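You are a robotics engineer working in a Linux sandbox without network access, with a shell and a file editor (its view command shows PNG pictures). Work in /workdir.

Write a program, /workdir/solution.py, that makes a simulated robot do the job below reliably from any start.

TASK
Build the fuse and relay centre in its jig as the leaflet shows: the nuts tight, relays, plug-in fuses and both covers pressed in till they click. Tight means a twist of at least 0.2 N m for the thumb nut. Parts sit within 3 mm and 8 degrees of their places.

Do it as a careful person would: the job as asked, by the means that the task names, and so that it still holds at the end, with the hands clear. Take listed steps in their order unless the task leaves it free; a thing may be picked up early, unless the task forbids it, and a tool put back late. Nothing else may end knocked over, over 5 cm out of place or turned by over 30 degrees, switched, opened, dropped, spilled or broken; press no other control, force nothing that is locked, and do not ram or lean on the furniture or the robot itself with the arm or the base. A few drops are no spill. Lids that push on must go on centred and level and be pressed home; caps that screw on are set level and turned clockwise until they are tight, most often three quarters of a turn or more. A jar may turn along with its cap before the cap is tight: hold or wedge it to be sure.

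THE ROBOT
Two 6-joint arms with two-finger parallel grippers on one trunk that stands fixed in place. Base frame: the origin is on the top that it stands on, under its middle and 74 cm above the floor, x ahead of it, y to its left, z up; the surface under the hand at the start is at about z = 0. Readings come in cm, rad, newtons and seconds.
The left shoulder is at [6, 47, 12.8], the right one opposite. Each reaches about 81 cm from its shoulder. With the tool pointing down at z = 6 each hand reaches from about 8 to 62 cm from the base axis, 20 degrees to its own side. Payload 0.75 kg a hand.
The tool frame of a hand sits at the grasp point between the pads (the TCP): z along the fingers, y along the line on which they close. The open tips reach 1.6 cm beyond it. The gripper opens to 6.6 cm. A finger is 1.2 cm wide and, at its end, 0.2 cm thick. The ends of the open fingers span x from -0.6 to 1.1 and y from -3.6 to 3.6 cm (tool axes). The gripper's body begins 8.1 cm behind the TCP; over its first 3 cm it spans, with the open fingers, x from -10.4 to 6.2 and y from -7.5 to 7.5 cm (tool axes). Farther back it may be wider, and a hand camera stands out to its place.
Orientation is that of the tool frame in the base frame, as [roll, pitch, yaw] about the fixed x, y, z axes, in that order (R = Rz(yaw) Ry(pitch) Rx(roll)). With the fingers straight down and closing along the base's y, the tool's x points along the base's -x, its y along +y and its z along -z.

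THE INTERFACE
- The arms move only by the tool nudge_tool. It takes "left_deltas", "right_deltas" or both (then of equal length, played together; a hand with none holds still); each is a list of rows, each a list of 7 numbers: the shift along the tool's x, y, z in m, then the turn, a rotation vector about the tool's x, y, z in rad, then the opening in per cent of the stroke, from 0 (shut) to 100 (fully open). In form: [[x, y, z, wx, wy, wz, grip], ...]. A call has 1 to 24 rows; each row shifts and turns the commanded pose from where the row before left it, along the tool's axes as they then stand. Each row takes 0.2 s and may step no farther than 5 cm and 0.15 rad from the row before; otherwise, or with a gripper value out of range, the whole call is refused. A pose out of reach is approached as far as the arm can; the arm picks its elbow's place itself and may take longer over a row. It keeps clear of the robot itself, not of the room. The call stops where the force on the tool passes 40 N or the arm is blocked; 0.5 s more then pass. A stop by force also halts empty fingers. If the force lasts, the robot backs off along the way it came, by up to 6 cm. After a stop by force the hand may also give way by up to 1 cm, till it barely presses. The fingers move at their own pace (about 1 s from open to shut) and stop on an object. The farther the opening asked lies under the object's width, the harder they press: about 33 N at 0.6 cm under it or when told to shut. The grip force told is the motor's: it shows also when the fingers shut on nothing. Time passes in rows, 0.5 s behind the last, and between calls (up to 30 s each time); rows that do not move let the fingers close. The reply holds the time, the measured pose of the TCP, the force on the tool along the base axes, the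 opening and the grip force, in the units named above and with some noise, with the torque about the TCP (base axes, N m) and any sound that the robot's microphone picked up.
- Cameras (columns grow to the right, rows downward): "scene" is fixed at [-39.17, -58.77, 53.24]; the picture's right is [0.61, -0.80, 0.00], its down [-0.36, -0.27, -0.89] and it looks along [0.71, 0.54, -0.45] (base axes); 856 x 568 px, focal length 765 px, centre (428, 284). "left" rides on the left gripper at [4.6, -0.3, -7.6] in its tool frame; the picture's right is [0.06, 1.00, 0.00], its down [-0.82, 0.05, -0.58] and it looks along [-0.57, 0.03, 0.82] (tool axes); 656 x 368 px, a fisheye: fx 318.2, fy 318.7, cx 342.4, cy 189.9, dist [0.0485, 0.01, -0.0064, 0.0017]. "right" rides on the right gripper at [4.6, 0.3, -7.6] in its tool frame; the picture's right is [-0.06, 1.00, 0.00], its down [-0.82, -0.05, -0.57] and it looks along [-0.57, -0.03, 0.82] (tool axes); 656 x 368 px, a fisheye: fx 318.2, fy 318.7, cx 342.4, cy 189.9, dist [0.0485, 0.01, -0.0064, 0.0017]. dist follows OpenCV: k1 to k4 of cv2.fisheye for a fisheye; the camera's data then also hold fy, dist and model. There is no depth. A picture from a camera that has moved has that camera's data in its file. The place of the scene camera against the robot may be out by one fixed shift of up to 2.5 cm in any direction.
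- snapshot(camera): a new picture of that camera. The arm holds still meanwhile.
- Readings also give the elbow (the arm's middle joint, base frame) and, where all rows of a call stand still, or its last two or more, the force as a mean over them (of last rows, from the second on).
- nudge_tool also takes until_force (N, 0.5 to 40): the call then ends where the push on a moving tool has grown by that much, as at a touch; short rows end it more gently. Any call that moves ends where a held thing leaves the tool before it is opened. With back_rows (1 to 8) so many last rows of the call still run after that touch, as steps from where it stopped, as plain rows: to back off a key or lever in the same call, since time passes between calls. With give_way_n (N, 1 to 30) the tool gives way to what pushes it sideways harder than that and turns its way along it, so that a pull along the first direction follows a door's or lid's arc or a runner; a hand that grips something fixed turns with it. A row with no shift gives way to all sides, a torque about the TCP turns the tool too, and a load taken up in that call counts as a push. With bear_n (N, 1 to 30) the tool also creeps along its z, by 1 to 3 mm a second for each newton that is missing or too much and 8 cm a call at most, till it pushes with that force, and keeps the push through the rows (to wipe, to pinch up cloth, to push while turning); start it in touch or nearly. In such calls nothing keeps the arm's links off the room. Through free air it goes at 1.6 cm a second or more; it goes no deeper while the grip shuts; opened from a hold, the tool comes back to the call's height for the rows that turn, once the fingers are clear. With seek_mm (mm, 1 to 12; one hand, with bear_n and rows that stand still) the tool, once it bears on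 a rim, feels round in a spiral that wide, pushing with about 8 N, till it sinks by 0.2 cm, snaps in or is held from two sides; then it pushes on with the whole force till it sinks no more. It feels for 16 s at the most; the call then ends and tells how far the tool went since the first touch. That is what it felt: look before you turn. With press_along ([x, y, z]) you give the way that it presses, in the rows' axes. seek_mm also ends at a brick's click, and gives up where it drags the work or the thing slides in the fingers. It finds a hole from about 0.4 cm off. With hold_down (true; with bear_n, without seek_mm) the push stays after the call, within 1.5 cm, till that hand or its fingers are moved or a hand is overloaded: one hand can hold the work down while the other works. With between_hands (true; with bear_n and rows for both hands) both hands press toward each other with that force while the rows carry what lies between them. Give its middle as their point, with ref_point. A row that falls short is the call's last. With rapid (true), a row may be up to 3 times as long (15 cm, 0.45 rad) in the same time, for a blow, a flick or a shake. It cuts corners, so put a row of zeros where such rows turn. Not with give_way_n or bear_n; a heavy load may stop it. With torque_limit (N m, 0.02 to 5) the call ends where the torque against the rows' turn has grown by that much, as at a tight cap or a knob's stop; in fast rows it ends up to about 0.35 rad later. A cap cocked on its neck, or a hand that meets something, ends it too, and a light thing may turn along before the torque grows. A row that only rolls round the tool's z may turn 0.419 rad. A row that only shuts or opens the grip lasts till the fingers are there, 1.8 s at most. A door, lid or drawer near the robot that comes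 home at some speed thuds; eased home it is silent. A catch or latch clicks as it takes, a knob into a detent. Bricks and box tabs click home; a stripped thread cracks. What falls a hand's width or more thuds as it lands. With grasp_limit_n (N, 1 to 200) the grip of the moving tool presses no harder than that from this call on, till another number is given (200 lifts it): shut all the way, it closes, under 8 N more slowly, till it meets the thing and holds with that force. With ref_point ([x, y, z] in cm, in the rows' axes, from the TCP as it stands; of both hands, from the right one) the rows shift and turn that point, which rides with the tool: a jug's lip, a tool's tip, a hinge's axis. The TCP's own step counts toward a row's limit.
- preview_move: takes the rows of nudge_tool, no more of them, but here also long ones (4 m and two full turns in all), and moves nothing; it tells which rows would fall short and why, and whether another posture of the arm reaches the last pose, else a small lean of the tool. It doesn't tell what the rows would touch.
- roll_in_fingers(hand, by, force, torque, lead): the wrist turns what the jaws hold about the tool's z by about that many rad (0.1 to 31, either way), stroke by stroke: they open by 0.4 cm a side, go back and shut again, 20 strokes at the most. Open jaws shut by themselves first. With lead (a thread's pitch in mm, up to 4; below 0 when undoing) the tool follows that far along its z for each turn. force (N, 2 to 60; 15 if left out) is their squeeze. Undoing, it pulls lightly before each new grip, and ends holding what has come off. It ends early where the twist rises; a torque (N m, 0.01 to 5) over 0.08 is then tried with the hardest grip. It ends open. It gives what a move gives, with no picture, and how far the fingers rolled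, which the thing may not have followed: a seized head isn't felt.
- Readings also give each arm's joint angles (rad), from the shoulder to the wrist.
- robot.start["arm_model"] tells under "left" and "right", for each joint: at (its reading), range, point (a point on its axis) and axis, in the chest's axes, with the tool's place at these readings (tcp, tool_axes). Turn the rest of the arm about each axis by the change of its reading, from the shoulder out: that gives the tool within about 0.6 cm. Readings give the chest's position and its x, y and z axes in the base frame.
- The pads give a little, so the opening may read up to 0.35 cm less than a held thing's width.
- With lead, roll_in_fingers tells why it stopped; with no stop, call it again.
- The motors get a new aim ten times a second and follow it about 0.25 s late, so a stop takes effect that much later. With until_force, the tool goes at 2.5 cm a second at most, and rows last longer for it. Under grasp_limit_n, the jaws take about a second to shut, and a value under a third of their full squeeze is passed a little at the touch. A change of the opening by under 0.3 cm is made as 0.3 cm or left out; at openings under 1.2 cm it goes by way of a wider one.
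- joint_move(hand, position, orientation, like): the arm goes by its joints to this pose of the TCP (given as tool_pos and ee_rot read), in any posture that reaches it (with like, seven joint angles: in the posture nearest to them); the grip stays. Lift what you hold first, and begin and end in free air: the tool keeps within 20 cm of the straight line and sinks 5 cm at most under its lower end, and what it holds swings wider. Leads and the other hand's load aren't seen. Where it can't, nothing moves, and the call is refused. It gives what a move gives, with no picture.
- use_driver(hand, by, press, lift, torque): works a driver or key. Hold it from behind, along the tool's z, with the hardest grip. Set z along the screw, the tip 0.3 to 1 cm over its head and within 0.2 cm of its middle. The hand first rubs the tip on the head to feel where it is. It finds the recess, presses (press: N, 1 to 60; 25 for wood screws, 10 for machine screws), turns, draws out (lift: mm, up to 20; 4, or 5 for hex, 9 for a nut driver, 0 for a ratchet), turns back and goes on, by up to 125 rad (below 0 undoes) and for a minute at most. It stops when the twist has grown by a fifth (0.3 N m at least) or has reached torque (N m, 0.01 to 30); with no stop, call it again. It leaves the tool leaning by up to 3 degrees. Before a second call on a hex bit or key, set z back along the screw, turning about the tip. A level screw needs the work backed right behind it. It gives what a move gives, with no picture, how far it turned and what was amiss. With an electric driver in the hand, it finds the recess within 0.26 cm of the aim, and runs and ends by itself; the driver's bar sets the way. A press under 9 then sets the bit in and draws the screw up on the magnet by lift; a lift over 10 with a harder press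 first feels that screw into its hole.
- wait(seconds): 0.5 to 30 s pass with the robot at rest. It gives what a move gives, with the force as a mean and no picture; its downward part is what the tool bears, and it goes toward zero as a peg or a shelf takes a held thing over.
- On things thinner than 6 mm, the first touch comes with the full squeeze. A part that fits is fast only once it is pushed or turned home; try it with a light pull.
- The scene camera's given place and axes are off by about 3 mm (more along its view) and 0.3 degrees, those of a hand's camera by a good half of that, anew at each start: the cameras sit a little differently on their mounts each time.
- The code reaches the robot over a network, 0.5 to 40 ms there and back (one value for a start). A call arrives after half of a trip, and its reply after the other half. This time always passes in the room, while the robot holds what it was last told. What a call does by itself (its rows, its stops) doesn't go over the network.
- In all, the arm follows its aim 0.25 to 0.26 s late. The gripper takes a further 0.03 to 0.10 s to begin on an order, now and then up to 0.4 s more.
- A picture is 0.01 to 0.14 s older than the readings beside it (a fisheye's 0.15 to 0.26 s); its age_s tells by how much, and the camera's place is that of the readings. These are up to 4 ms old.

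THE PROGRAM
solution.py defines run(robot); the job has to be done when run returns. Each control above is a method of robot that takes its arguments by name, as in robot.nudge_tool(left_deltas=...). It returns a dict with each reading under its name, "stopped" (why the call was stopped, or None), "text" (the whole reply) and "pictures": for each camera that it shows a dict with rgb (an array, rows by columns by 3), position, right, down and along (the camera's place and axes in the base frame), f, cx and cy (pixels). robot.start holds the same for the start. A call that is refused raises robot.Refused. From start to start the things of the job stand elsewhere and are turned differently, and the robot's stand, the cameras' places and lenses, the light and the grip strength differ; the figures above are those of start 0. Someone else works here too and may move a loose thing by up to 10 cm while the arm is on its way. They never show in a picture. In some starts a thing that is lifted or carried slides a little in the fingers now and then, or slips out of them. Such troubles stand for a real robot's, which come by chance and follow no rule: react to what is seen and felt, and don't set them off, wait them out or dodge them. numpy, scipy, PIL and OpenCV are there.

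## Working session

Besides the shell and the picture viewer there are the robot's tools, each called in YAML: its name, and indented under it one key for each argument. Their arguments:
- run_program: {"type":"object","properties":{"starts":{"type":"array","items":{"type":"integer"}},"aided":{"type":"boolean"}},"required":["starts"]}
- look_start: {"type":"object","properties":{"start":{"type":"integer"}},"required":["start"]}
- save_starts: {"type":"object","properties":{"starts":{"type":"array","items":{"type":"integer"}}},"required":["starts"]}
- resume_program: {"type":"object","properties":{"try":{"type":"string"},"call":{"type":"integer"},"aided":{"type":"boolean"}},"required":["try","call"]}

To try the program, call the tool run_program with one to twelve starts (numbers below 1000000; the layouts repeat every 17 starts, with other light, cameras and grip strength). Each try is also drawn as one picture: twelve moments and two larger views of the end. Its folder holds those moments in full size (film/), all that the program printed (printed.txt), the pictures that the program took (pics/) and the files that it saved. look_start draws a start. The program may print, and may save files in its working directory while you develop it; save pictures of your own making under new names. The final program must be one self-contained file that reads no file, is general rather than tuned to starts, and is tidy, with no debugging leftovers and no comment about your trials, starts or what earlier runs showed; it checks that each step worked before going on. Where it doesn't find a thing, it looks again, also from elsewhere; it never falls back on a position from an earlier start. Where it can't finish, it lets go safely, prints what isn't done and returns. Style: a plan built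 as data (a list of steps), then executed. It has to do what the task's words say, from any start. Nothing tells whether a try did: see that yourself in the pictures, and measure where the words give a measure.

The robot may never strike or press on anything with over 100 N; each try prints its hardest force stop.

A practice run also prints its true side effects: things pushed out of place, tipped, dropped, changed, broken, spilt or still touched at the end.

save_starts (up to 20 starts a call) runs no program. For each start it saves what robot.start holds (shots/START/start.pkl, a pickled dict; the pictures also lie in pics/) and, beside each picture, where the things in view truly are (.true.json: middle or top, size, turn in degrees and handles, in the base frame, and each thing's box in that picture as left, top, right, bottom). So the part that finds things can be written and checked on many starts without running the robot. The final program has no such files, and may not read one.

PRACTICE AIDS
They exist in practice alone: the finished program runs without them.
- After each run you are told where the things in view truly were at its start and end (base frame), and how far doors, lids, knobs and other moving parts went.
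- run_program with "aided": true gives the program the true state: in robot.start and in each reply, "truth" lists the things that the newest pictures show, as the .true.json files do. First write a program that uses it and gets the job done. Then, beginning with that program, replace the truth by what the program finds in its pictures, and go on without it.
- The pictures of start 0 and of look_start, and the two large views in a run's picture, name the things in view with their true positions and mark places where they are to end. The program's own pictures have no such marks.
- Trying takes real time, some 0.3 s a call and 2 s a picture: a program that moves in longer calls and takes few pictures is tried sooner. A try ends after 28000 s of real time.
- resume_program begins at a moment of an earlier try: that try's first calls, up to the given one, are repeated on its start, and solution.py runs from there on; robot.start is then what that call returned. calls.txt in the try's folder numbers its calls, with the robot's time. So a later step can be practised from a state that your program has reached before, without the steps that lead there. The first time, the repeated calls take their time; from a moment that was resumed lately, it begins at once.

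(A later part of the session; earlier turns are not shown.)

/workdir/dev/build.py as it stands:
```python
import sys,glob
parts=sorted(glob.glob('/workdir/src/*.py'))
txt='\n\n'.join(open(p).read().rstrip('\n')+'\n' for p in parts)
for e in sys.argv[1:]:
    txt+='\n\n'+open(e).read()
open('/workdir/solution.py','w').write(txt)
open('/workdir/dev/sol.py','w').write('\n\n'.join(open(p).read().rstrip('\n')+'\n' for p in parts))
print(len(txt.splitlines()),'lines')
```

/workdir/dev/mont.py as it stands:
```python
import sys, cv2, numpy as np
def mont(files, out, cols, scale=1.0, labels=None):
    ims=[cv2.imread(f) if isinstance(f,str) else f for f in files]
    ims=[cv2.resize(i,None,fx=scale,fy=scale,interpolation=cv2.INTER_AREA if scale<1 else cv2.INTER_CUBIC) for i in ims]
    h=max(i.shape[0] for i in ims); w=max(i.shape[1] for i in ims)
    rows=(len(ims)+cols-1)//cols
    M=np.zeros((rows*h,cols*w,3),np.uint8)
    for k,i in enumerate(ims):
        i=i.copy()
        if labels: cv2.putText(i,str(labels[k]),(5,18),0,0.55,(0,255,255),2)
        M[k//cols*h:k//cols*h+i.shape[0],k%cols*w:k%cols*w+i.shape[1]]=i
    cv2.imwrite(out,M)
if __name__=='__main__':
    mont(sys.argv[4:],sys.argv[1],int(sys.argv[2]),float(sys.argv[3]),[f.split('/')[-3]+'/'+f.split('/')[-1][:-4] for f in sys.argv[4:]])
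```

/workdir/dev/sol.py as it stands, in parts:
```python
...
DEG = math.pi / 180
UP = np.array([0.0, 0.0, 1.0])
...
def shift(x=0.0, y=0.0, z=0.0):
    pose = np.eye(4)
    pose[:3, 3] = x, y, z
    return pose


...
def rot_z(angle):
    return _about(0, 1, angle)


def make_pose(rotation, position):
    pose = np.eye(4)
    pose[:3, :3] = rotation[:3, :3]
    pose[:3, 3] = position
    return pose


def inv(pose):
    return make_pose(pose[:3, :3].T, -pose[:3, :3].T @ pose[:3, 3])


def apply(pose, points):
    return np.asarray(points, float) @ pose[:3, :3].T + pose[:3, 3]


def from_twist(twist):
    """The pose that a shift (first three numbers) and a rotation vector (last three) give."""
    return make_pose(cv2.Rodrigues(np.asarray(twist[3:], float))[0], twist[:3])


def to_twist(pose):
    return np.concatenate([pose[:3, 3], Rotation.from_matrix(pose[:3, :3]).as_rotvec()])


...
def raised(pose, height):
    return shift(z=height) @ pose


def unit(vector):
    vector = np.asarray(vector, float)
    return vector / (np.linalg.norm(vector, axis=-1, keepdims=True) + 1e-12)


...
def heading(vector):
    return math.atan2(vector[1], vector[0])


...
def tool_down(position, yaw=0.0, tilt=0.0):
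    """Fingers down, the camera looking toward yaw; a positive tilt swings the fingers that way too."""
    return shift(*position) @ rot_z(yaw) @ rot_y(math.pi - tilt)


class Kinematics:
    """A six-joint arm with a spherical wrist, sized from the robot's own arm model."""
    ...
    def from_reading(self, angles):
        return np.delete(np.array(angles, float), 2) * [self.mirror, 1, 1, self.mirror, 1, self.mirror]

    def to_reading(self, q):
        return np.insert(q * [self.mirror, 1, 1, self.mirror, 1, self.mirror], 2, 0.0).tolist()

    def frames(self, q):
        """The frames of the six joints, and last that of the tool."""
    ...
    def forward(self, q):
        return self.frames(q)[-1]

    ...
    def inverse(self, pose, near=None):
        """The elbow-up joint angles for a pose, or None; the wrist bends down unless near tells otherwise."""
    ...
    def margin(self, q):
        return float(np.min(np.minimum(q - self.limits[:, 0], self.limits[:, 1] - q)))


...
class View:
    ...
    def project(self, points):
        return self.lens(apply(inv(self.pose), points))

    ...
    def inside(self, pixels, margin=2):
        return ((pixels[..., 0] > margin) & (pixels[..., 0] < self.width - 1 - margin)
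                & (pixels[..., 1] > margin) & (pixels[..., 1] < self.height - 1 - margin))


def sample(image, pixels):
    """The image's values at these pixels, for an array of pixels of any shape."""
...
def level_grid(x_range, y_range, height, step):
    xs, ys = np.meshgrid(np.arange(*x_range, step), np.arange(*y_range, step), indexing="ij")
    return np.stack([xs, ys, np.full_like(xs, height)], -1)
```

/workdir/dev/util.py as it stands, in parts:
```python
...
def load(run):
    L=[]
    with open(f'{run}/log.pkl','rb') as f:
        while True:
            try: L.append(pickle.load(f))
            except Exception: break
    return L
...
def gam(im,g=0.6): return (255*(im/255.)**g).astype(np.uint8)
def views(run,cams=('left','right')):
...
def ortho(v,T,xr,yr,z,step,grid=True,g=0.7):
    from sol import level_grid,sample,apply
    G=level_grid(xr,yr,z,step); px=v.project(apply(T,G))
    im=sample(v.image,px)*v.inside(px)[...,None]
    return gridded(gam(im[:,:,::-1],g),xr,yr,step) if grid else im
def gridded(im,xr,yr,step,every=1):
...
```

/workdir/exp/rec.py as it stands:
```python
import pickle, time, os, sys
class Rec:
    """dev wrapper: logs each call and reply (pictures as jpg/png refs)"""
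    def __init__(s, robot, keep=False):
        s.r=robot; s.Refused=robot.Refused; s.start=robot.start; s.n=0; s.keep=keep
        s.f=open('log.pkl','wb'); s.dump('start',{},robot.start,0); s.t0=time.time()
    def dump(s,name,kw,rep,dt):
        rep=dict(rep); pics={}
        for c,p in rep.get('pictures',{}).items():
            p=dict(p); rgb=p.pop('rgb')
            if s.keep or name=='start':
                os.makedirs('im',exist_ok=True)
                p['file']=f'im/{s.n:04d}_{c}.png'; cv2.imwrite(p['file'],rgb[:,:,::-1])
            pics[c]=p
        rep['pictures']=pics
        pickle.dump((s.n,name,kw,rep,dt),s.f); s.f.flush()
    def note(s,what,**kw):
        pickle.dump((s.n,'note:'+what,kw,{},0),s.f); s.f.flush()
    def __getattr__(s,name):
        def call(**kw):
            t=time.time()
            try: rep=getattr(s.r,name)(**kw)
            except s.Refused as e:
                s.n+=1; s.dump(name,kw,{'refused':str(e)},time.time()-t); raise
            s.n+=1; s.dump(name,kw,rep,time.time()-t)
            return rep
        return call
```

View /workdir/tmp/a.png

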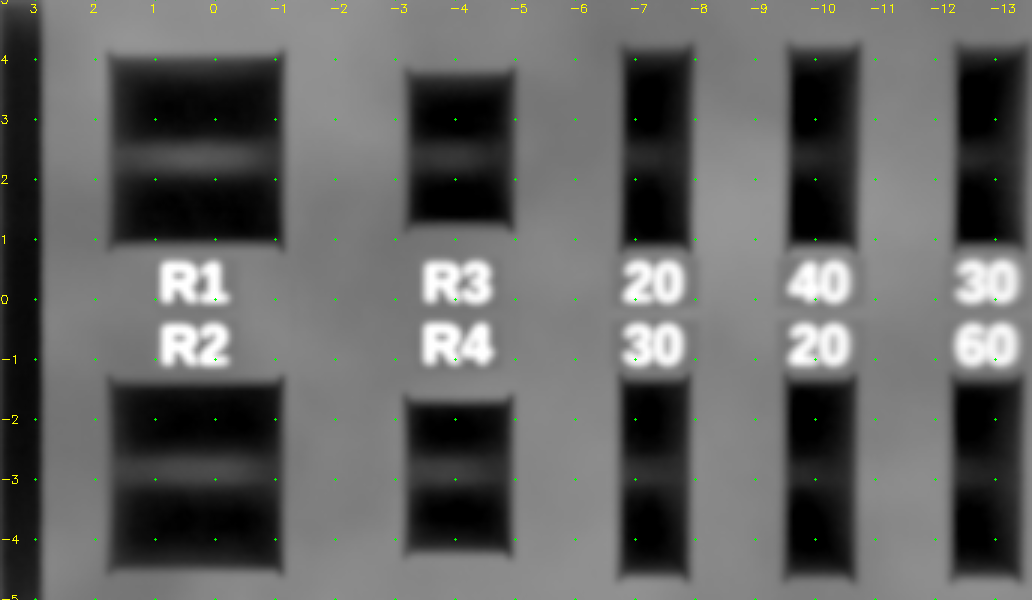

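```bash
cd /workdir; cat > dev/armfit.py <<'E'
import sys; sys.path.insert(0,'dev')
from util import *; from sol import *
from scipy.optimize import least_squares
P,tm,_=pickle.load(open('data/ba0.pkl','rb'))
D={}
for run in ('runs/005_start0','runs/005_start17','runs/005_start34','runs/005_start4'):
    st=load(run)[0][3]; K={h:Kinematics(st['arm_model'][h],np.array(st['chest position'])) for h in('left','right')}
    D[run]=[]
    for v in views(run):
        C,q,cov=P[(run,v.n)]
        if q<0.93 or cov<0.35: continue
        h=v.hand; r=v.rep; T=make_pose(Rotation.from_euler('xyz',r[h+'_ee_rot']).as_matrix(),r[h+'_tool_pos'])
        qq=K[h].inverse(T,K[h].from_reading(r[h+'_joint angles']))
        D[run].append(dict(h=h,C=C,T=T,X=inv(T)@v.read_pose,q=qq,K=K[h],n=v.n,cov=cov))
def grav(K,q):
    F=K.frames(q); ax=[f[:3,k] for f,k in zip(F,(2,1,1,2,1,2))]
    ms=[(1,(F[1][:3,3]+F[2][:3,3])/2,0.8),(2,(F[2][:3,3]+F[3][:3,3])/2,0.75),(5,apply(F[5],[-1.0,0,9]),0.9)]
    return np.array([sum(ax[j]@np.cross(p-F[j][:3,3],[0,0,-9.81*m])/100 for l,p,m in ms if l>=j) for j in range(6)])
for run in D:
    for d in D[run]: d['g']=grav(d['K'],d['q'])
pickle.dump(D,open('data/armD.pkl','wb'))
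def fit(run,terms,show=False):
    def unpack(x):
        i=5; out={}
        for h in('left','right'):
            out[h]={}
            for t in terms: out[h][t]=x[i:i+6]; i+=6
        return out
    def res(x,raw=False):
        B=shift(31+x[0],x[1],x[2])@rot_z(x[3])@from_twist([0,0,0,0,0,0]); s=1+x[4]; u=unpack(x); R=[]
        for d in D[run]:
            p=u[d['h']]; q=d['q'].copy()
            if 'off' in p: q=q+p['off']
            if 'comp' in p: q=q+p['comp']*d['g']
            if 'back' in p: q=q+p['back']*np.tanh(d['g']/np.array([1,.3,.3,.05,.05,.02]))
            if 'sin' in p: q=q+p['sin']*np.sin(d['q'])+p['cos']*np.cos(d['q'])
            T=d['K'].forward(q)
            if 'tool' in p: T=T@from_twist(p['tool']*[10,10,10,1,1,1])
            C=d['C'].copy(); C[:3,3]=(C[:3,3]-[0,0,3])*s+[0,0,3]
            Tt=B@C@inv(d['X']); e=to_twist(inv(T)@Tt); R.append(e*[1,1,1,15,15,15])
        R=np.array(R)
        return R if raw else np.r_[R.ravel(),x[5:]*1.0]
    x0=np.zeros(5+12*len(terms)); x0[1]=2
    o=least_squares(res,x0,loss='soft_l1',f_scale=0.2); R=res(o.x,True)
    print(run[-7:],terms,len(R),'med|e| mm',(np.median(abs(R[:,:3]),0)*14.8).round(1),'deg',(np.median(abs(R[:,3:]),0)*1.48/15/DEG).round(2),'box',o.x[:5])
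    if show:
        for h,p in unpack(o.x).items():
            for t,v in p.items(): print('    ',h,t,(v/DEG).round(2) if t!='tool' else np.r_[v[:3]*10,v[3:]/DEG].round(2))
if __name__=='__main__':
  for run in D:
    fit(run,['tool'],True); fit(run,['off']); fit(run,['tool','off'],True); fit(run,['tool','off','comp','back'],True)
E
time python3 dev/armfit.py
```

```text
_start0 ['tool'] 41 med|e| mm [2.2 1.4 2.8] deg [1.41 1.78 1.03] box [ 0.236  2.592  0.93   0.017 -0.034]
     left tool [-0.11 -0.17 -0.32 -0.02 -0.86 -3.64]
     right tool [ 0.33 -0.08 -0.4  -0.44  0.22  1.17]
_start0 ['off'] 41 med|e| mm [2.5 1.6 1.9] deg [0.48 0.65 0.57] box [ 0.635  2.803  0.675  0.017 -0.047]
_start0 ['tool', 'off'] 41 med|e| mm [1.5 0.9 1.2] deg [0.35 0.58 0.51] box [ 0.726  3.003  0.417  0.011 -0.047]
     left tool [-0.44  0.01  0.85 -0.14  0.12 -0.27]
     left off [ 2.1  -1.63  1.32 -3.71 -1.71 -0.27]
     right tool [ 0.21 -0.15 -0.38 -0.47  0.04  0.23]
     right off [-0.68  1.75 -1.55  1.65 -0.13  0.23]
_start0 ['tool', 'off', 'comp', 'back'] 41 med|e| mm [1.1 0.7 0.9] deg [0.32 0.53 0.39] box [ 0.348  2.567  0.946  0.004 -0.046]
     left tool [-0.37  0.01  0.54 -0.1   0.13 -0.3 ]
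     left off [ 1.53 -0.41  0.53 -3.76 -1.12 -0.3 ]
     left comp [ 0.   -0.06 -0.19 -0.29  1.35  0.36]
     left back [-0.   -0.41  0.53  0.02 -0.15  0.35]
     right tool [ 0.22 -0.12 -0.49 -0.61  0.05  0.57]
     right off [-0.45 -0.77 -0.03  1.53  0.    0.57]
     right comp [-0.    0.26 -0.03  0.59 -1.35 -0.04]
     right back [ 0.   -0.77 -0.03 -0.12 -0.02 -0.03]
start17 ['tool'] 41 med|e| mm [1.6 1.6 2.5] deg [1.27 2.28 0.72] box [ 0.254  2.546  0.55   0.006 -0.026]
     left tool [-0.35 -0.09 -0.03  0.37  0.17 -2.86]
     right tool [ 0.16  0.01 -0.35 -0.25  0.54  1.66]
start17 ['off'] 41 med|e| mm [2.5 1.3 1.7] deg [0.31 0.71 0.71] box [ 0.322  2.357  0.592  0.004 -0.025]
start17 ['tool', 'off'] 41 med|e| mm [1.2 0.8 1.4] deg [0.33 0.61 0.54] box [ 0.342  2.385  0.888  0.004 -0.04 ]
     left tool [-0.51  0.    0.77  0.09  0.27 -0.38]
     left off [ 1.31 -1.34  0.38 -3.49 -1.29 -0.38]
     right tool [ 0.07 -0.07 -0.34  0.01  0.17  0.5 ]
     right off [-0.61  0.1  -0.3   1.3   0.22  0.5 ]
start17 ['tool', 'off', 'comp', 'back'] 41 med|e| mm [0.9 0.8 1.2] deg [0.38 0.51 0.48] box [ 0.287  2.032  0.881 -0.001 -0.039]
     left tool [-0.52 -0.    0.85  0.08  0.3  -0.35]
     left off [ 1.07 -0.03 -0.62 -3.48 -0.85 -0.35]
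     left comp [-0.   -0.11  0.17 -0.31  1.39  0.4 ]
     left back [-0.   -0.03 -0.62  0.12 -0.02  0.32]
     right tool [ 0.05 -0.06 -0.05 -0.1   0.23  0.59]
     right off [-0.73 -1.66  1.81  1.27  0.2   0.59]
     right comp [ 0.    0.31 -0.79  1.17  2.14  0.14]
     right back [-0.   -1.66  1.81  0.1  -0.24  0.1 ]
start34 ['tool'] 35 med|e| mm [1.7 2.  2.8] deg [1.19 1.59 0.79] box [ 0.298  2.648  0.685  0.013 -0.045]
     left tool [ 0.17  0.03 -0.02  0.03 -0.35 -2.46]
     right tool [ 0.27 -0.08 -0.15  0.27 -0.22  1.13]
start34 ['off'] 35 med|e| mm [1.8 2.6 1.7] deg [0.37 0.71 0.5 ] box [ 0.299  2.586  1.378  0.01  -0.068]
start34 ['tool', 'off'] 35 med|e| mm [1.3 1.2 1.1] deg [0.31 0.63 0.5 ] box [ 0.533  2.833  0.888  0.011 -0.051]
     left tool [ 0.03  0.17  0.55  0.    0.16 -0.45]
     left off [ 1.79 -1.51  0.68 -3.72 -1.28 -0.45]
     right tool [ 0.28 -0.12 -0.37  0.16 -0.16  0.27]
     right off [-0.53  0.8  -1.12  1.47  0.37  0.27]
start34 ['tool', 'off', 'comp', 'back'] 35 med|e| mm [0.8 1.  1. ] deg [0.32 0.61 0.35] box [ 0.327  2.814  0.756  0.011 -0.044]
     left tool [ 0.09  0.17  0.63  0.04  0.33 -0.58]
     left off [ 1.52 -0.87 -0.63 -3.39 -1.24 -0.58]
     left comp [ 0.   -0.    0.61  1.86  0.46  0.03]
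     left back [ 0.   -0.87 -0.63  0.06  0.05  0.3 ]
     right tool [ 0.33 -0.11 -0.36  0.13 -0.13  0.35]
     right off [-0.35 -0.28  0.07  1.47  0.16  0.35]
     right comp [-0.    0.13 -0.18  1.02  0.52 -0.13]
     right back [ 0.   -0.28  0.07 -0.12 -0.08  0.12]
_start4 ['tool'] 26 med|e| mm [3.7 1.5 2.2] deg [1.06 1.27 0.77] box [ 0.103 -7.763  1.609  0.02  -0.036]
     left tool [ 0.14 -0.16 -0.71  0.13  0.7   3.5 ]
     right tool [ 0.05 -0.1  -0.99  1.27 -0.39 -1.1 ]
_start4 ['off'] 26 med|e| mm [1.5 1.6 1.3] deg [0.4  0.65 0.4 ] box [ 0.511 -6.811  0.502  0.012 -0.048]
_start4 ['tool', 'off'] 26 med|e| mm [1.5 0.6 1.2] deg [0.22 0.5  0.34] box [ 0.483 -6.769  0.587  0.016 -0.036]
     left tool [-0.07 -0.15  0.35  0.2   0.44  2.36]
     left off [ 1.14 -0.46  0.53  0.56  0.9   2.36]
     right tool [ 0.15 -0.12 -0.33 -0.32  0.08 -0.66]
     right off [-0.09  0.89 -0.66  1.42 -2.23 -0.66]
_start4 ['tool', 'off', 'comp', 'back'] 26 med|e| mm [1.3 0.6 1.3] deg [0.14 0.51 0.35] box [ 0.481 -6.946  0.726  0.015 -0.031]
     left tool [ 0.   -0.16  0.29  0.23  0.53  2.38]
     left off [ 1.08 -0.    0.66  0.47  1.31  2.38]
     left comp [ 0.   -0.04 -0.36 -2.57 -2.43  0.52]
     left back [-0.   -0.    0.66  0.59  0.49  0.16]
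     right tool [ 0.2  -0.1  -0.42 -0.3   0.04 -0.61]
     right off [-0.11 -0.01  2.77  1.3  -2.15 -0.61]
     right comp [-0.    0.08 -1.61  0.8   0.83 -0.08]
     right back [-0.   -0.01  2.77 -0.15 -0.11 -0.27]
real	0m26.439s
user	0m32.505s
sys	0m0.205s
```

```bash
cd /workdir
cat > dev/mos.py <<'E'
import sys; sys.path.insert(0,'dev')
from util import *; from sol import *
P,tm,free=pickle.load(open('data/ba0.pkl','rb'))
S=0.96
def getV(runs=('runs/005_start0','runs/005_start17','runs/005_start34')):
    V=[]
    for run in runs:
        for v in views(run):
            C,q,cov=P[(run,v.n)]
            if q<0.95 or cov<0.5: continue
            C=C.copy(); C[:3,3]=(C[:3,3]-[-0.22,0,3])*S+[0,0,3.6]; v.pose=C; v.free=free[(run,v.hand)]
            top=sample(v.image,v.project(level_grid((-4,4),(-2.7,-1.5),3.6,0.2))); 
            v.image=v.image*(60/np.median(top)); V.append(v)
    return V
def stack(V,G,n=None,cmin=0.0):
    out=[]
    for v in V:
        px=v.project(G); w=(sample(v.free,px)>0.99)&v.inside(px)
        if n is not None:
            d=unit(v.pose[:3,3]-G); w&=(d@n>cmin)
        im=sample(v.image,px); im[~w]=np.nan; out.append(im)
    return np.array(out)
def med(V,G,n=None,cmin=0): 
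    import warnings; warnings.simplefilter('ignore')
    return np.nan_to_num(np.nanmedian(stack(V,G,n,cmin),0))
if __name__=='__main__':
    V=getV(); print(len(V))
    import warnings; warnings.simplefilter('ignore')
    def sweep(name,xr,yr,zs):
        e=[]
        for z in zs:
            s=stack(V,level_grid(xr,yr,z,0.05),UP,0.6).mean(-1); m=np.nanmedian(s,0); e.append(np.nanmean(np.minimum(abs(s-m),40)))
        print(name,zs[np.argmin(e)].round(2),np.round(e,1))
    sweep('150A',(2,3.4),(7.3,9.7),np.arange(2.8,4.2,.1)); sweep('100A',(-3.4,-2),(7.3,9.7),np.arange(2.8,4.2,.1))
    sweep('studtop',(2.1,3.1),(5.4,6.6),np.arange(4.5,6.8,.1))
    sweep('blue',(-7,-5),(-13.5,-10),np.arange(1.2,3.2,.1))
    ims=[gridded(gam(np.clip(med(V,level_grid((-8.5,8.5),(-17,17),z,0.04),UP,0.6),0,255)[:,:,::-1],.75),(-8.5,8.5),(-17,17),0.04) for z in (3.6,2.0,0.6)]
    cv2.imwrite('tmp/a.png',np.vstack(ims))
E
time python3 dev/mos.py
```

```text
101
150A 3.6 [23.9 23.6 23.2 22.6 21.9 20.9 19.6 18.5 18.  18.5 19.4 20.  20.2 20.2 20. ]
100A 3.6 [24.1 23.6 23.  22.3 21.5 20.5 19.3 18.1 17.6 18.  19.2 19.9 20.3 20.4 20.5]
studtop 4.5 [17.1 17.3 17.6 17.8 18.2 18.6 19.1 19.7 20.2 20.6 21.  21.3 21.5 21.5 21.4 21.4 21.6 21.9 22.1 22.1 22.1 22.  21.8]
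blue 1.9 [11.9 11.7 11.4 11.2 11.  10.9 10.8 10.7 10.7 10.8 11.1 11.5 11.9 12.4 12.9 13.4 14.  14.5 15.  15.6]
real	0m30.857s
user	0m27.584s
sys	0m4.041s
```

View /workdir/tmp/a.png

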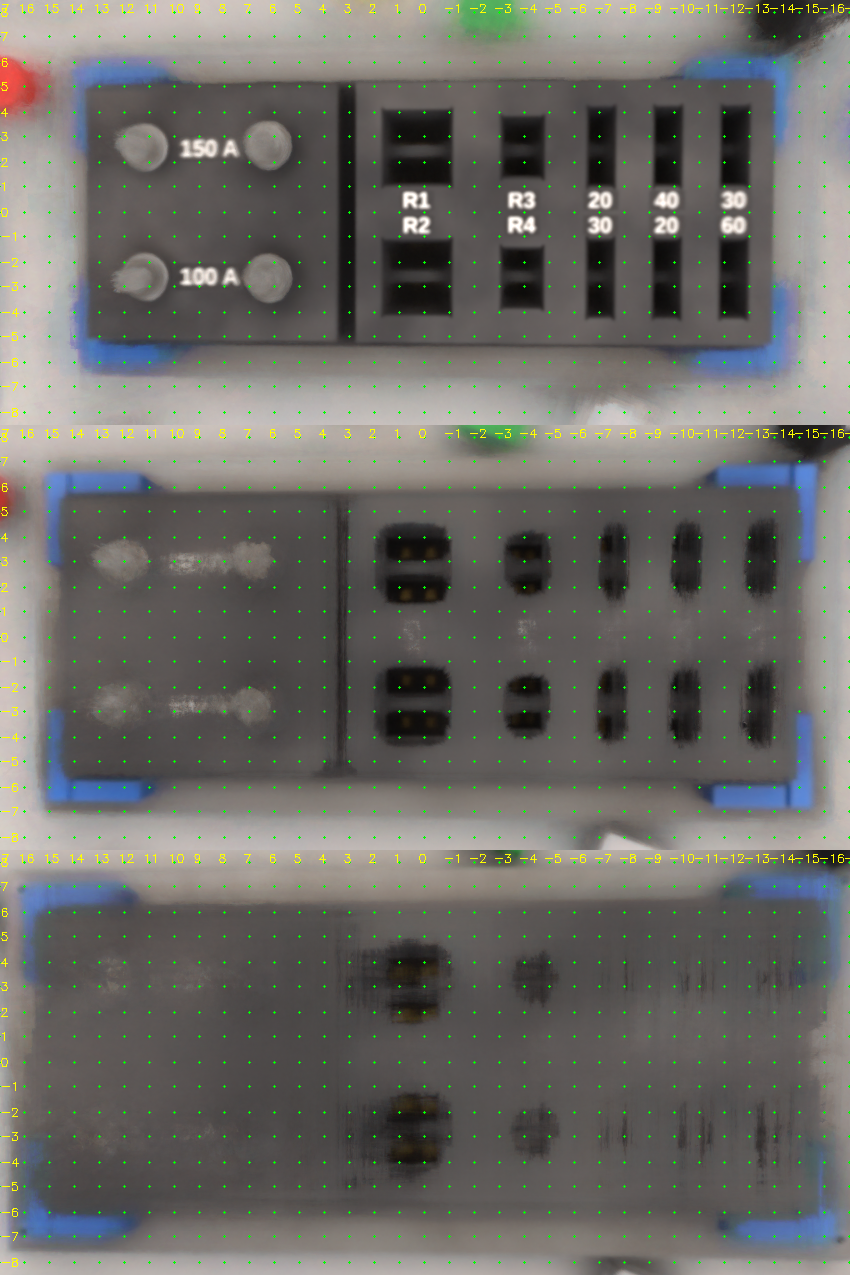

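```bash
cd /workdir; cat > exp/collect2.py <<'E'
def run(robot):
    robot=Rec(robot,True)
    st=robot.start; chest=np.array(st['chest position'])
    K={h:Kinematics(st['arm_model'][h],chest) for h in('left','right')}
    def go(h,T):
        q=K[h].inverse(T)
        if q is None or K[h].margin(q)<0.1: print('no ik',h,T[:3,3]); return None
        try: return robot.joint_move(hand=h,position=T[:3,3].tolist(),orientation=Rotation.from_matrix(T[:3,:3]).as_euler('xyz').tolist(),like=K[h].to_reading(q))
        except robot.Refused as e: print('refused',h,T[:3,3]); return None
    def snap(h,tag):
        robot.wait(seconds=0.5); robot.snapshot(camera=h); robot.note('tag',tag=tag); print(robot.n,h,tag)
    def aim(look,d,yaw,tilt):
        T=tool_down([0,0,0],yaw*DEG,tilt*DEG)
        cam=apply(T,[4.6,0,-7.6]); al=T[:3,:3]@unit([-.33,0,.94])
        T[:3,3]=np.array(look)-al*d-cam; return T
    park={'left':tool_down([25,50,20],0),'right':tool_down([25,-50,20],0)}
    for h in('left','right'): go(h,park[h])
    for h in ('left','right'):
        sg=1 if h=='left' else -1
        go(h,tool_down([14,sg*22,8],0,-20*DEG))
        for g in (100,75,50,30,15,0,100):
            robot.nudge_tool(**{h+'_deltas':[[0,0,0,0,0,0,g]]}); snap(h,f'grip{g}')
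        go(h,park[h])
    # gripper seen by the other hand
    go('left',tool_down([30,26,20],-90*DEG,50*DEG))
    for yaw in (0,90,180-20):
        go('right',tool_down([30,-2,16],yaw*DEG)); snap('left',f'gripper{yaw}')
    go('left',park['left']); go('right',park['right'])
    things=[('left',[37.4,42.6,2]),('left',[18.1,18.9,.7]),('left',[33.9,48.7,1]),('left',[31,14,4.5]),('left',[55,38,3]),('right',[17.6,-14.7,1.3]),('right',[20.9,-5.7,.8]),('right',[15.9,-5.3,.5]),('right',[56,-33,3])]
    for h,p in things:
        base=heading(np.array(p)-K[h].shoulder)/DEG
        big=p[0]>50
        for dy,tilt,d in ((0,-20,14),(70,15,15),(-70,15,15),(0,35,17),(140,10,15)):
            T=aim(p,d+(7 if big else 0),base+dy,tilt)
            if p[2]>4: T=raised(T,1.5)
            pts=apply(T,[[6.5,0,-8],[0,0,2]])
            T=raised(T,max(0,(7.5 if p[2]>4 or big else 5.5)-pts[:,2].min()))
            if T[0,3]<12 and abs(T[1,3])<20: continue
            if go(h,raised(T,4)) and go(h,T):
                snap(h,f'{p} {dy} {tilt}'); go(h,raised(T,6))
        go(h,park[h])
E
python3 dev/build.py exp/rec.py exp/collect2.py
```

```text
296 lines
```

run_program:
  starts: [17]
  aided: true

```text
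start 17: the program ran to its end; ended at 291 s after 274 calls; force stops 0; side effects: none; picture: runs/006_start17/film.png
truly, at the start (base frame, cm): copper busbar middle [37.4, 42.6, 2.0], turned -53.0 degrees; strip fuse middle [18.1, 18.9, 0.7], turned -57.0 degrees; strip fuse middle [43.0, 19.3, 0.7], turned 100.0 degrees; power relay middle [40.2, -13.2, 1.5], turned 21.0 degrees; power relay middle [17.6, -14.7, 1.3], turned -61.0 degrees; micro relay middle [20.9, -5.7, 0.8], turned -111.0 degrees; micro relay middle [9.3, -3.5, 0.8], turned 91.0 degrees; plug-in fuse middle [44.0, -12.0, 0.5], turned 33.0 degrees; plug-in fuse middle [42.6, 6.3, 0.5], turned 58.0 degrees; plug-in fuse middle [40.8, 0.0, 0.5], turned -20.0 degrees; plug-in fuse middle [15.9, -5.3, 0.5], turned -105.0 degrees; plug-in fuse middle [4.8, -21.7, 0.5], turned -119.0 degrees; plug-in fuse middle [35.1, -18.1, 0.5], turned -27.0 degrees; thumb nut middle [41.4, 31.9, 1.9], turned 162.0 degrees; thumb nut middle [33.9, 48.7, 1.1], turned -123.0 degrees; thumb nut middle [9.7, 25.7, 1.1], turned -129.0 degrees
truly, at the end (base frame, cm): copper busbar middle [37.4, 42.6, 2.0], turned -53.0 degrees; strip fuse middle [18.1, 18.9, 0.7], turned -57.0 degrees; strip fuse middle [43.0, 19.3, 0.7], turned 100.0 degrees; power relay middle [40.2, -13.2, 1.5], turned 21.0 degrees; power relay middle [17.6, -14.7, 1.3], turned -61.0 degrees; micro relay middle [20.9, -5.7, 0.8], turned -111.0 degrees; micro relay middle [9.3, -3.5, 0.8], turned 91.0 degrees; plug-in fuse middle [44.0, -12.0, 0.5], turned 33.0 degrees; plug-in fuse middle [42.6, 6.3, 0.5], turned 58.0 degrees; plug-in fuse middle [40.8, 0.0, 0.5], turned -20.0 degrees; plug-in fuse middle [14.6,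 2.5, 0.5], turned -118.0 degrees; plug-in fuse middle [4.8, -21.7, 0.5], turned -119.0 degrees; plug-in fuse middle [35.1, -18.1, 0.5], turned -27.0 degrees; thumb nut middle [41.4, 31.9, 1.9], turned 162.0 degrees; thumb nut middle [33.9, 48.7, 1.1], turned -123.0 degrees; thumb nut middle [9.7, 25.7, 1.1], turned -129.0 degrees
6 left grip100
9 left grip75
12 left grip50
15 left grip30
18 left grip15
21 left grip0
24 left grip100
29 right grip100
32 right grip75
35 right grip50
38 right grip30
41 right grip15
44 right grip0
47 right grip100
52 left gripper0
55 left gripper90
58 left gripper160
64 left [37.4, 42.6, 2] 0 -20
69 left [37.4, 42.6, 2] 70 15
74 left [37.4, 42.6, 2] -70 15
79 left [37.4, 42.6, 2] 0 35
84 left [37.4, 42.6, 2] 140 10
90 left [18.1, 18.9, 0.7] 0 -20
95 left [18.1, 18.9, 0.7] 70 15
100 left [18.1, 18.9, 0.7] -70 15
105 left [18.1, 18.9, 0.7] 0 35
110 left [18.1, 18.9, 0.7] 140 10
116 left [33.9, 48.7, 1] 0 -20
121 left [33.9, 48.7, 1] 70 15
126 left [33.9, 48.7, 1] -70 15
131 left [33.9, 48.7, 1] 0 35
136 left [33.9, 48.7, 1] 140 10
142 left [31, 14, 4.5] 0 -20
147 left [31, 14, 4.5] 70 15
152 left [31, 14, 4.5] -70 15
157 left [31, 14, 4.5] 0 35
162 left [31, 14, 4.5] 140 10
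no ik left [56.931212   37.64514275 19.2836684 ]
168 left [55, 38, 3] 70 15
173 left [55, 38, 3] -70 15
178 left [55, 38, 3] 0 35
no ik left [58.14261355 34.19963026 19.49143106]
184 right [17.6, -14.7, 1.3] 0 -20
189 right [17.6, -14.7, 1.3] 70 15
194 right [17.6, -14.7, 1.3] -70 15
199 right [17.6, -14.7, 1.3] 0 35
204 right [17.6, -14.7, 1.3] 140 10
210 right [20.9, -5.7, 0.8] 0 -20
215 right [20.9, -5.7, 0.8] 70 15
220 right [20.9, -5.7, 0.8] -70 15
225 right [20.9, -5.7, 0.8] 0 35
230 right [20.9, -5.7, 0.8] 140 10
236 right [15.9, -5.3, 0.5] 0 -20
241 right [15.9, -5.3, 0.5] 70 15
246 right [15.9, -5.3, 0.5] -70 15
251 right [15.9, -5.3, 0.5] 0 35
256 right [15.9, -5.3, 0.5] 140 10
no ik right [ 57.89076682 -32.47037344  19.2836684 ]
262 right [56, -33, 3] 70 15
267 right [56, -33, 3] -70 15
272 right [56, -33, 3] 0 35
no ik right [ 60.49266903 -35.03340971  19.49143106]
```

```bash
cd /workdir; python3 - <<'E'
import sys; sys.path.insert(0,'dev')
from util import *; from sol import *
V=views('runs/006_start17')
im=lambda v:gam(v.rgb[::-1,::-1,::-1].copy(),0.8)
mont([im(v) for v in (V[0],V[2],V[4],V[14],V[15],V[16])],'tmp/a.png',3,0.9,[v.n for v in (V[0],V[2],V[4],V[14],V[15],V[16])])
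W=V[17:]
mont([im(v)[130:368,178:478] for v in W],'tmp/b.png',7,0.9,[v.n for v in W])
E
```

```text
(no output)
```

View /workdir/tmp/a.png

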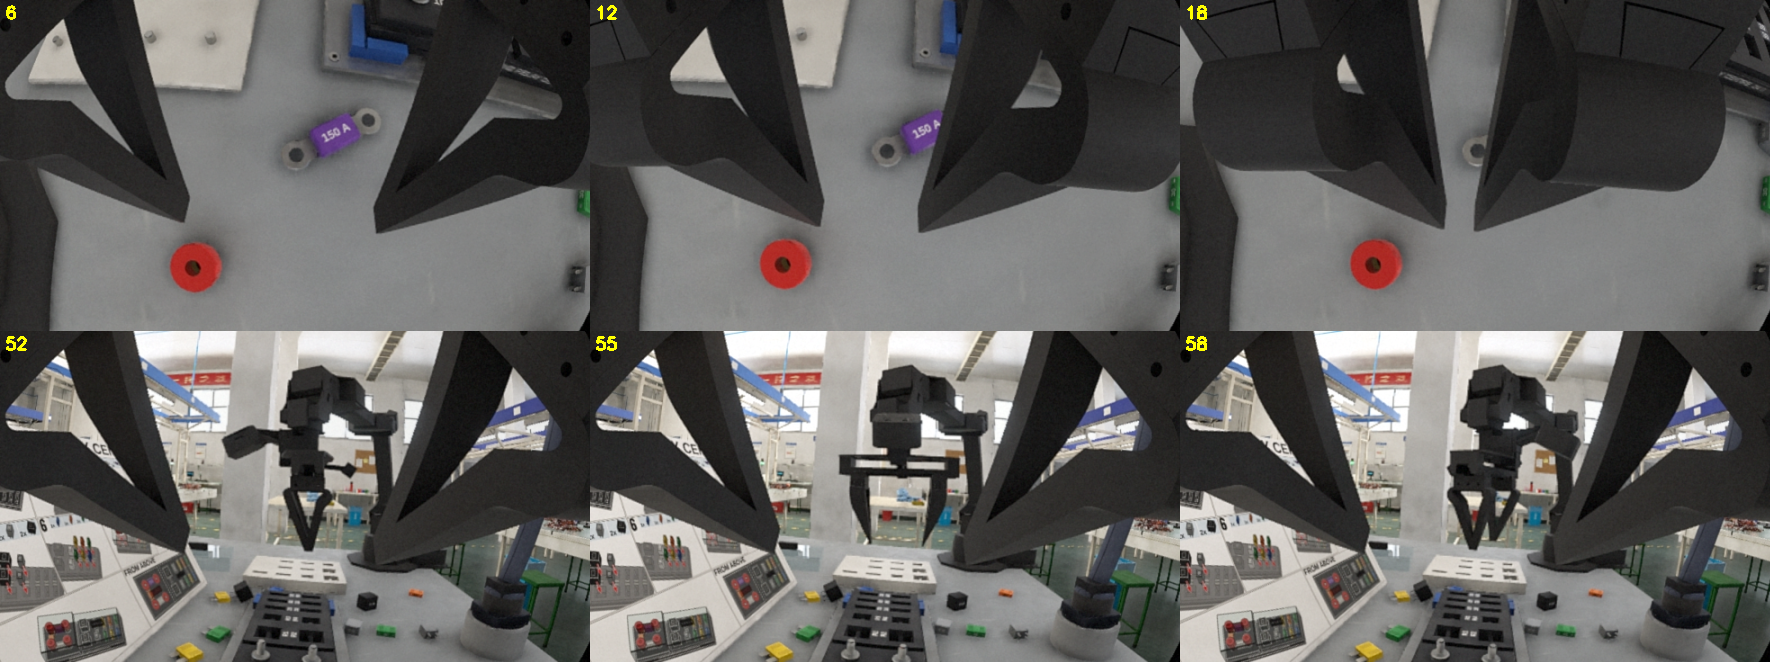

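View /workdir/tmp/b.png

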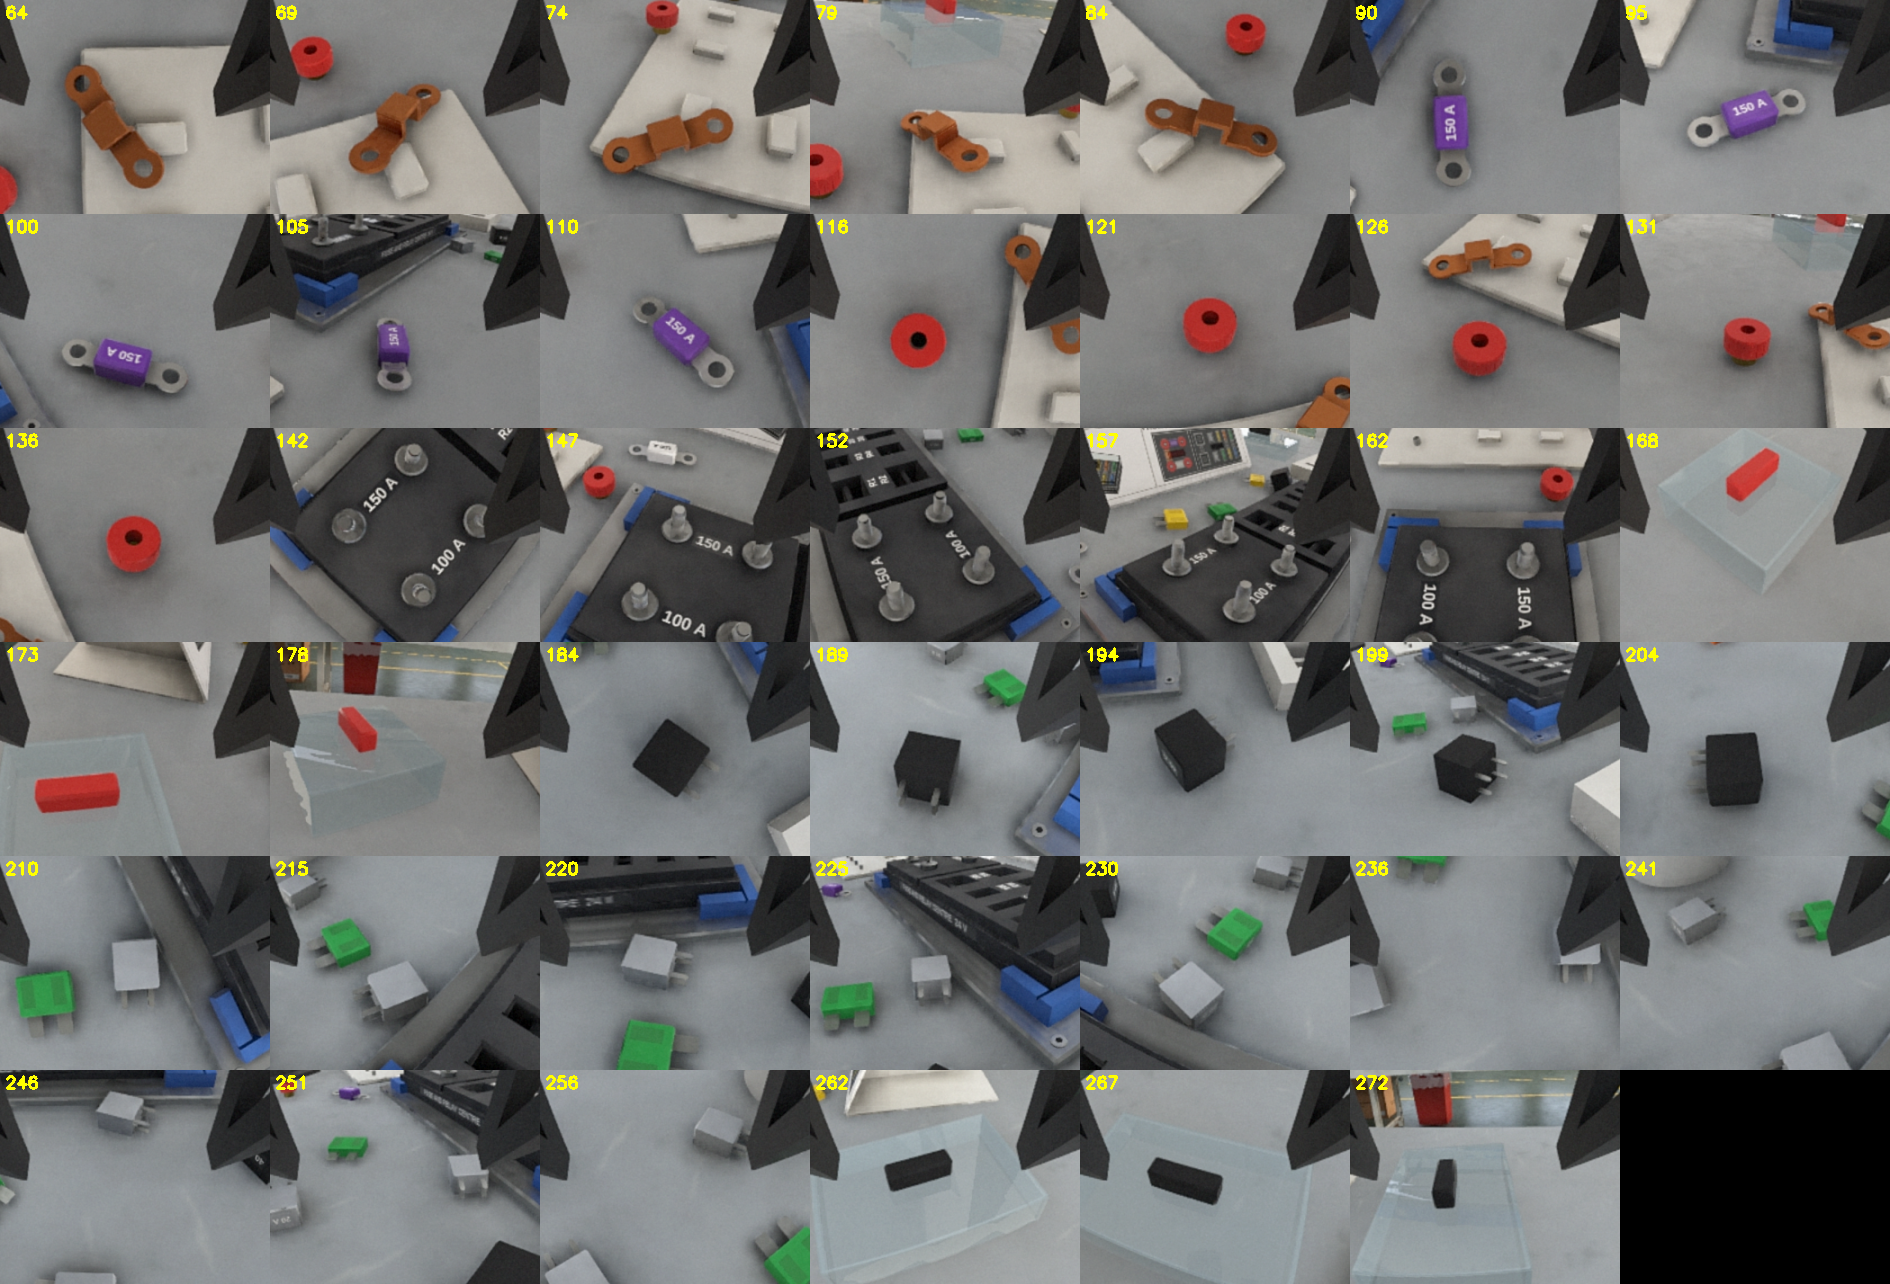

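```bash
cd /workdir
python3 - <<'E'
import sys; sys.path.insert(0,'dev')
from util import *; from sol import *
V={v.n:v for v in views('runs/006_start17')}
ims=[]
for n,ax in ((52,0),(55,1)):
    v=V[n]; r=v.rep; T=make_pose(Rotation.from_euler('xyz',r['right_ee_rot']).as_matrix(),r['right_tool_pos'])
    Tl=make_pose(Rotation.from_euler('xyz',r['left_ee_rot']).as_matrix(),r['left_tool_pos'])
    st=load(v.run)[0][3]; K=Kinematics(st['arm_model']['left'],np.array(st['chest position']))
    q=K.inverse(Tl)+np.array([1.3,-1.3,.4,-3.5,-1.3,-.7])*DEG
    v.pose=K.forward(q)@inv(Tl)@v.read_pose
    A=np.eye(4); A[:3,0]=[0,0,-1]; A[:3,1]=np.eye(3)[ax]; A[:3,2]=np.cross(A[:3,0],A[:3,1])
    ims.append(ortho(v,T@A,(-3,25),(-13,13),0,0.04,g=0.55))
cv2.imwrite('tmp/a.png',np.hstack(ims))
z=lambda n,x,y,s=70,k=5: cv2.resize(gam(V[n].rgb[::-1,::-1,::-1].copy(),.8)[y-s:y+s,x-s:x+s],None,fx=3,fy=3,interpolation=cv2.INTER_CUBIC)
mont([z(157,330,290),z(152,290,290),z(100,315,295),z(84,325,275),z(131,320,275),z(199,325,270),z(220,305,255),z(225,235,290)],'tmp/b.png',4)
E
```

```text
(no output)
```

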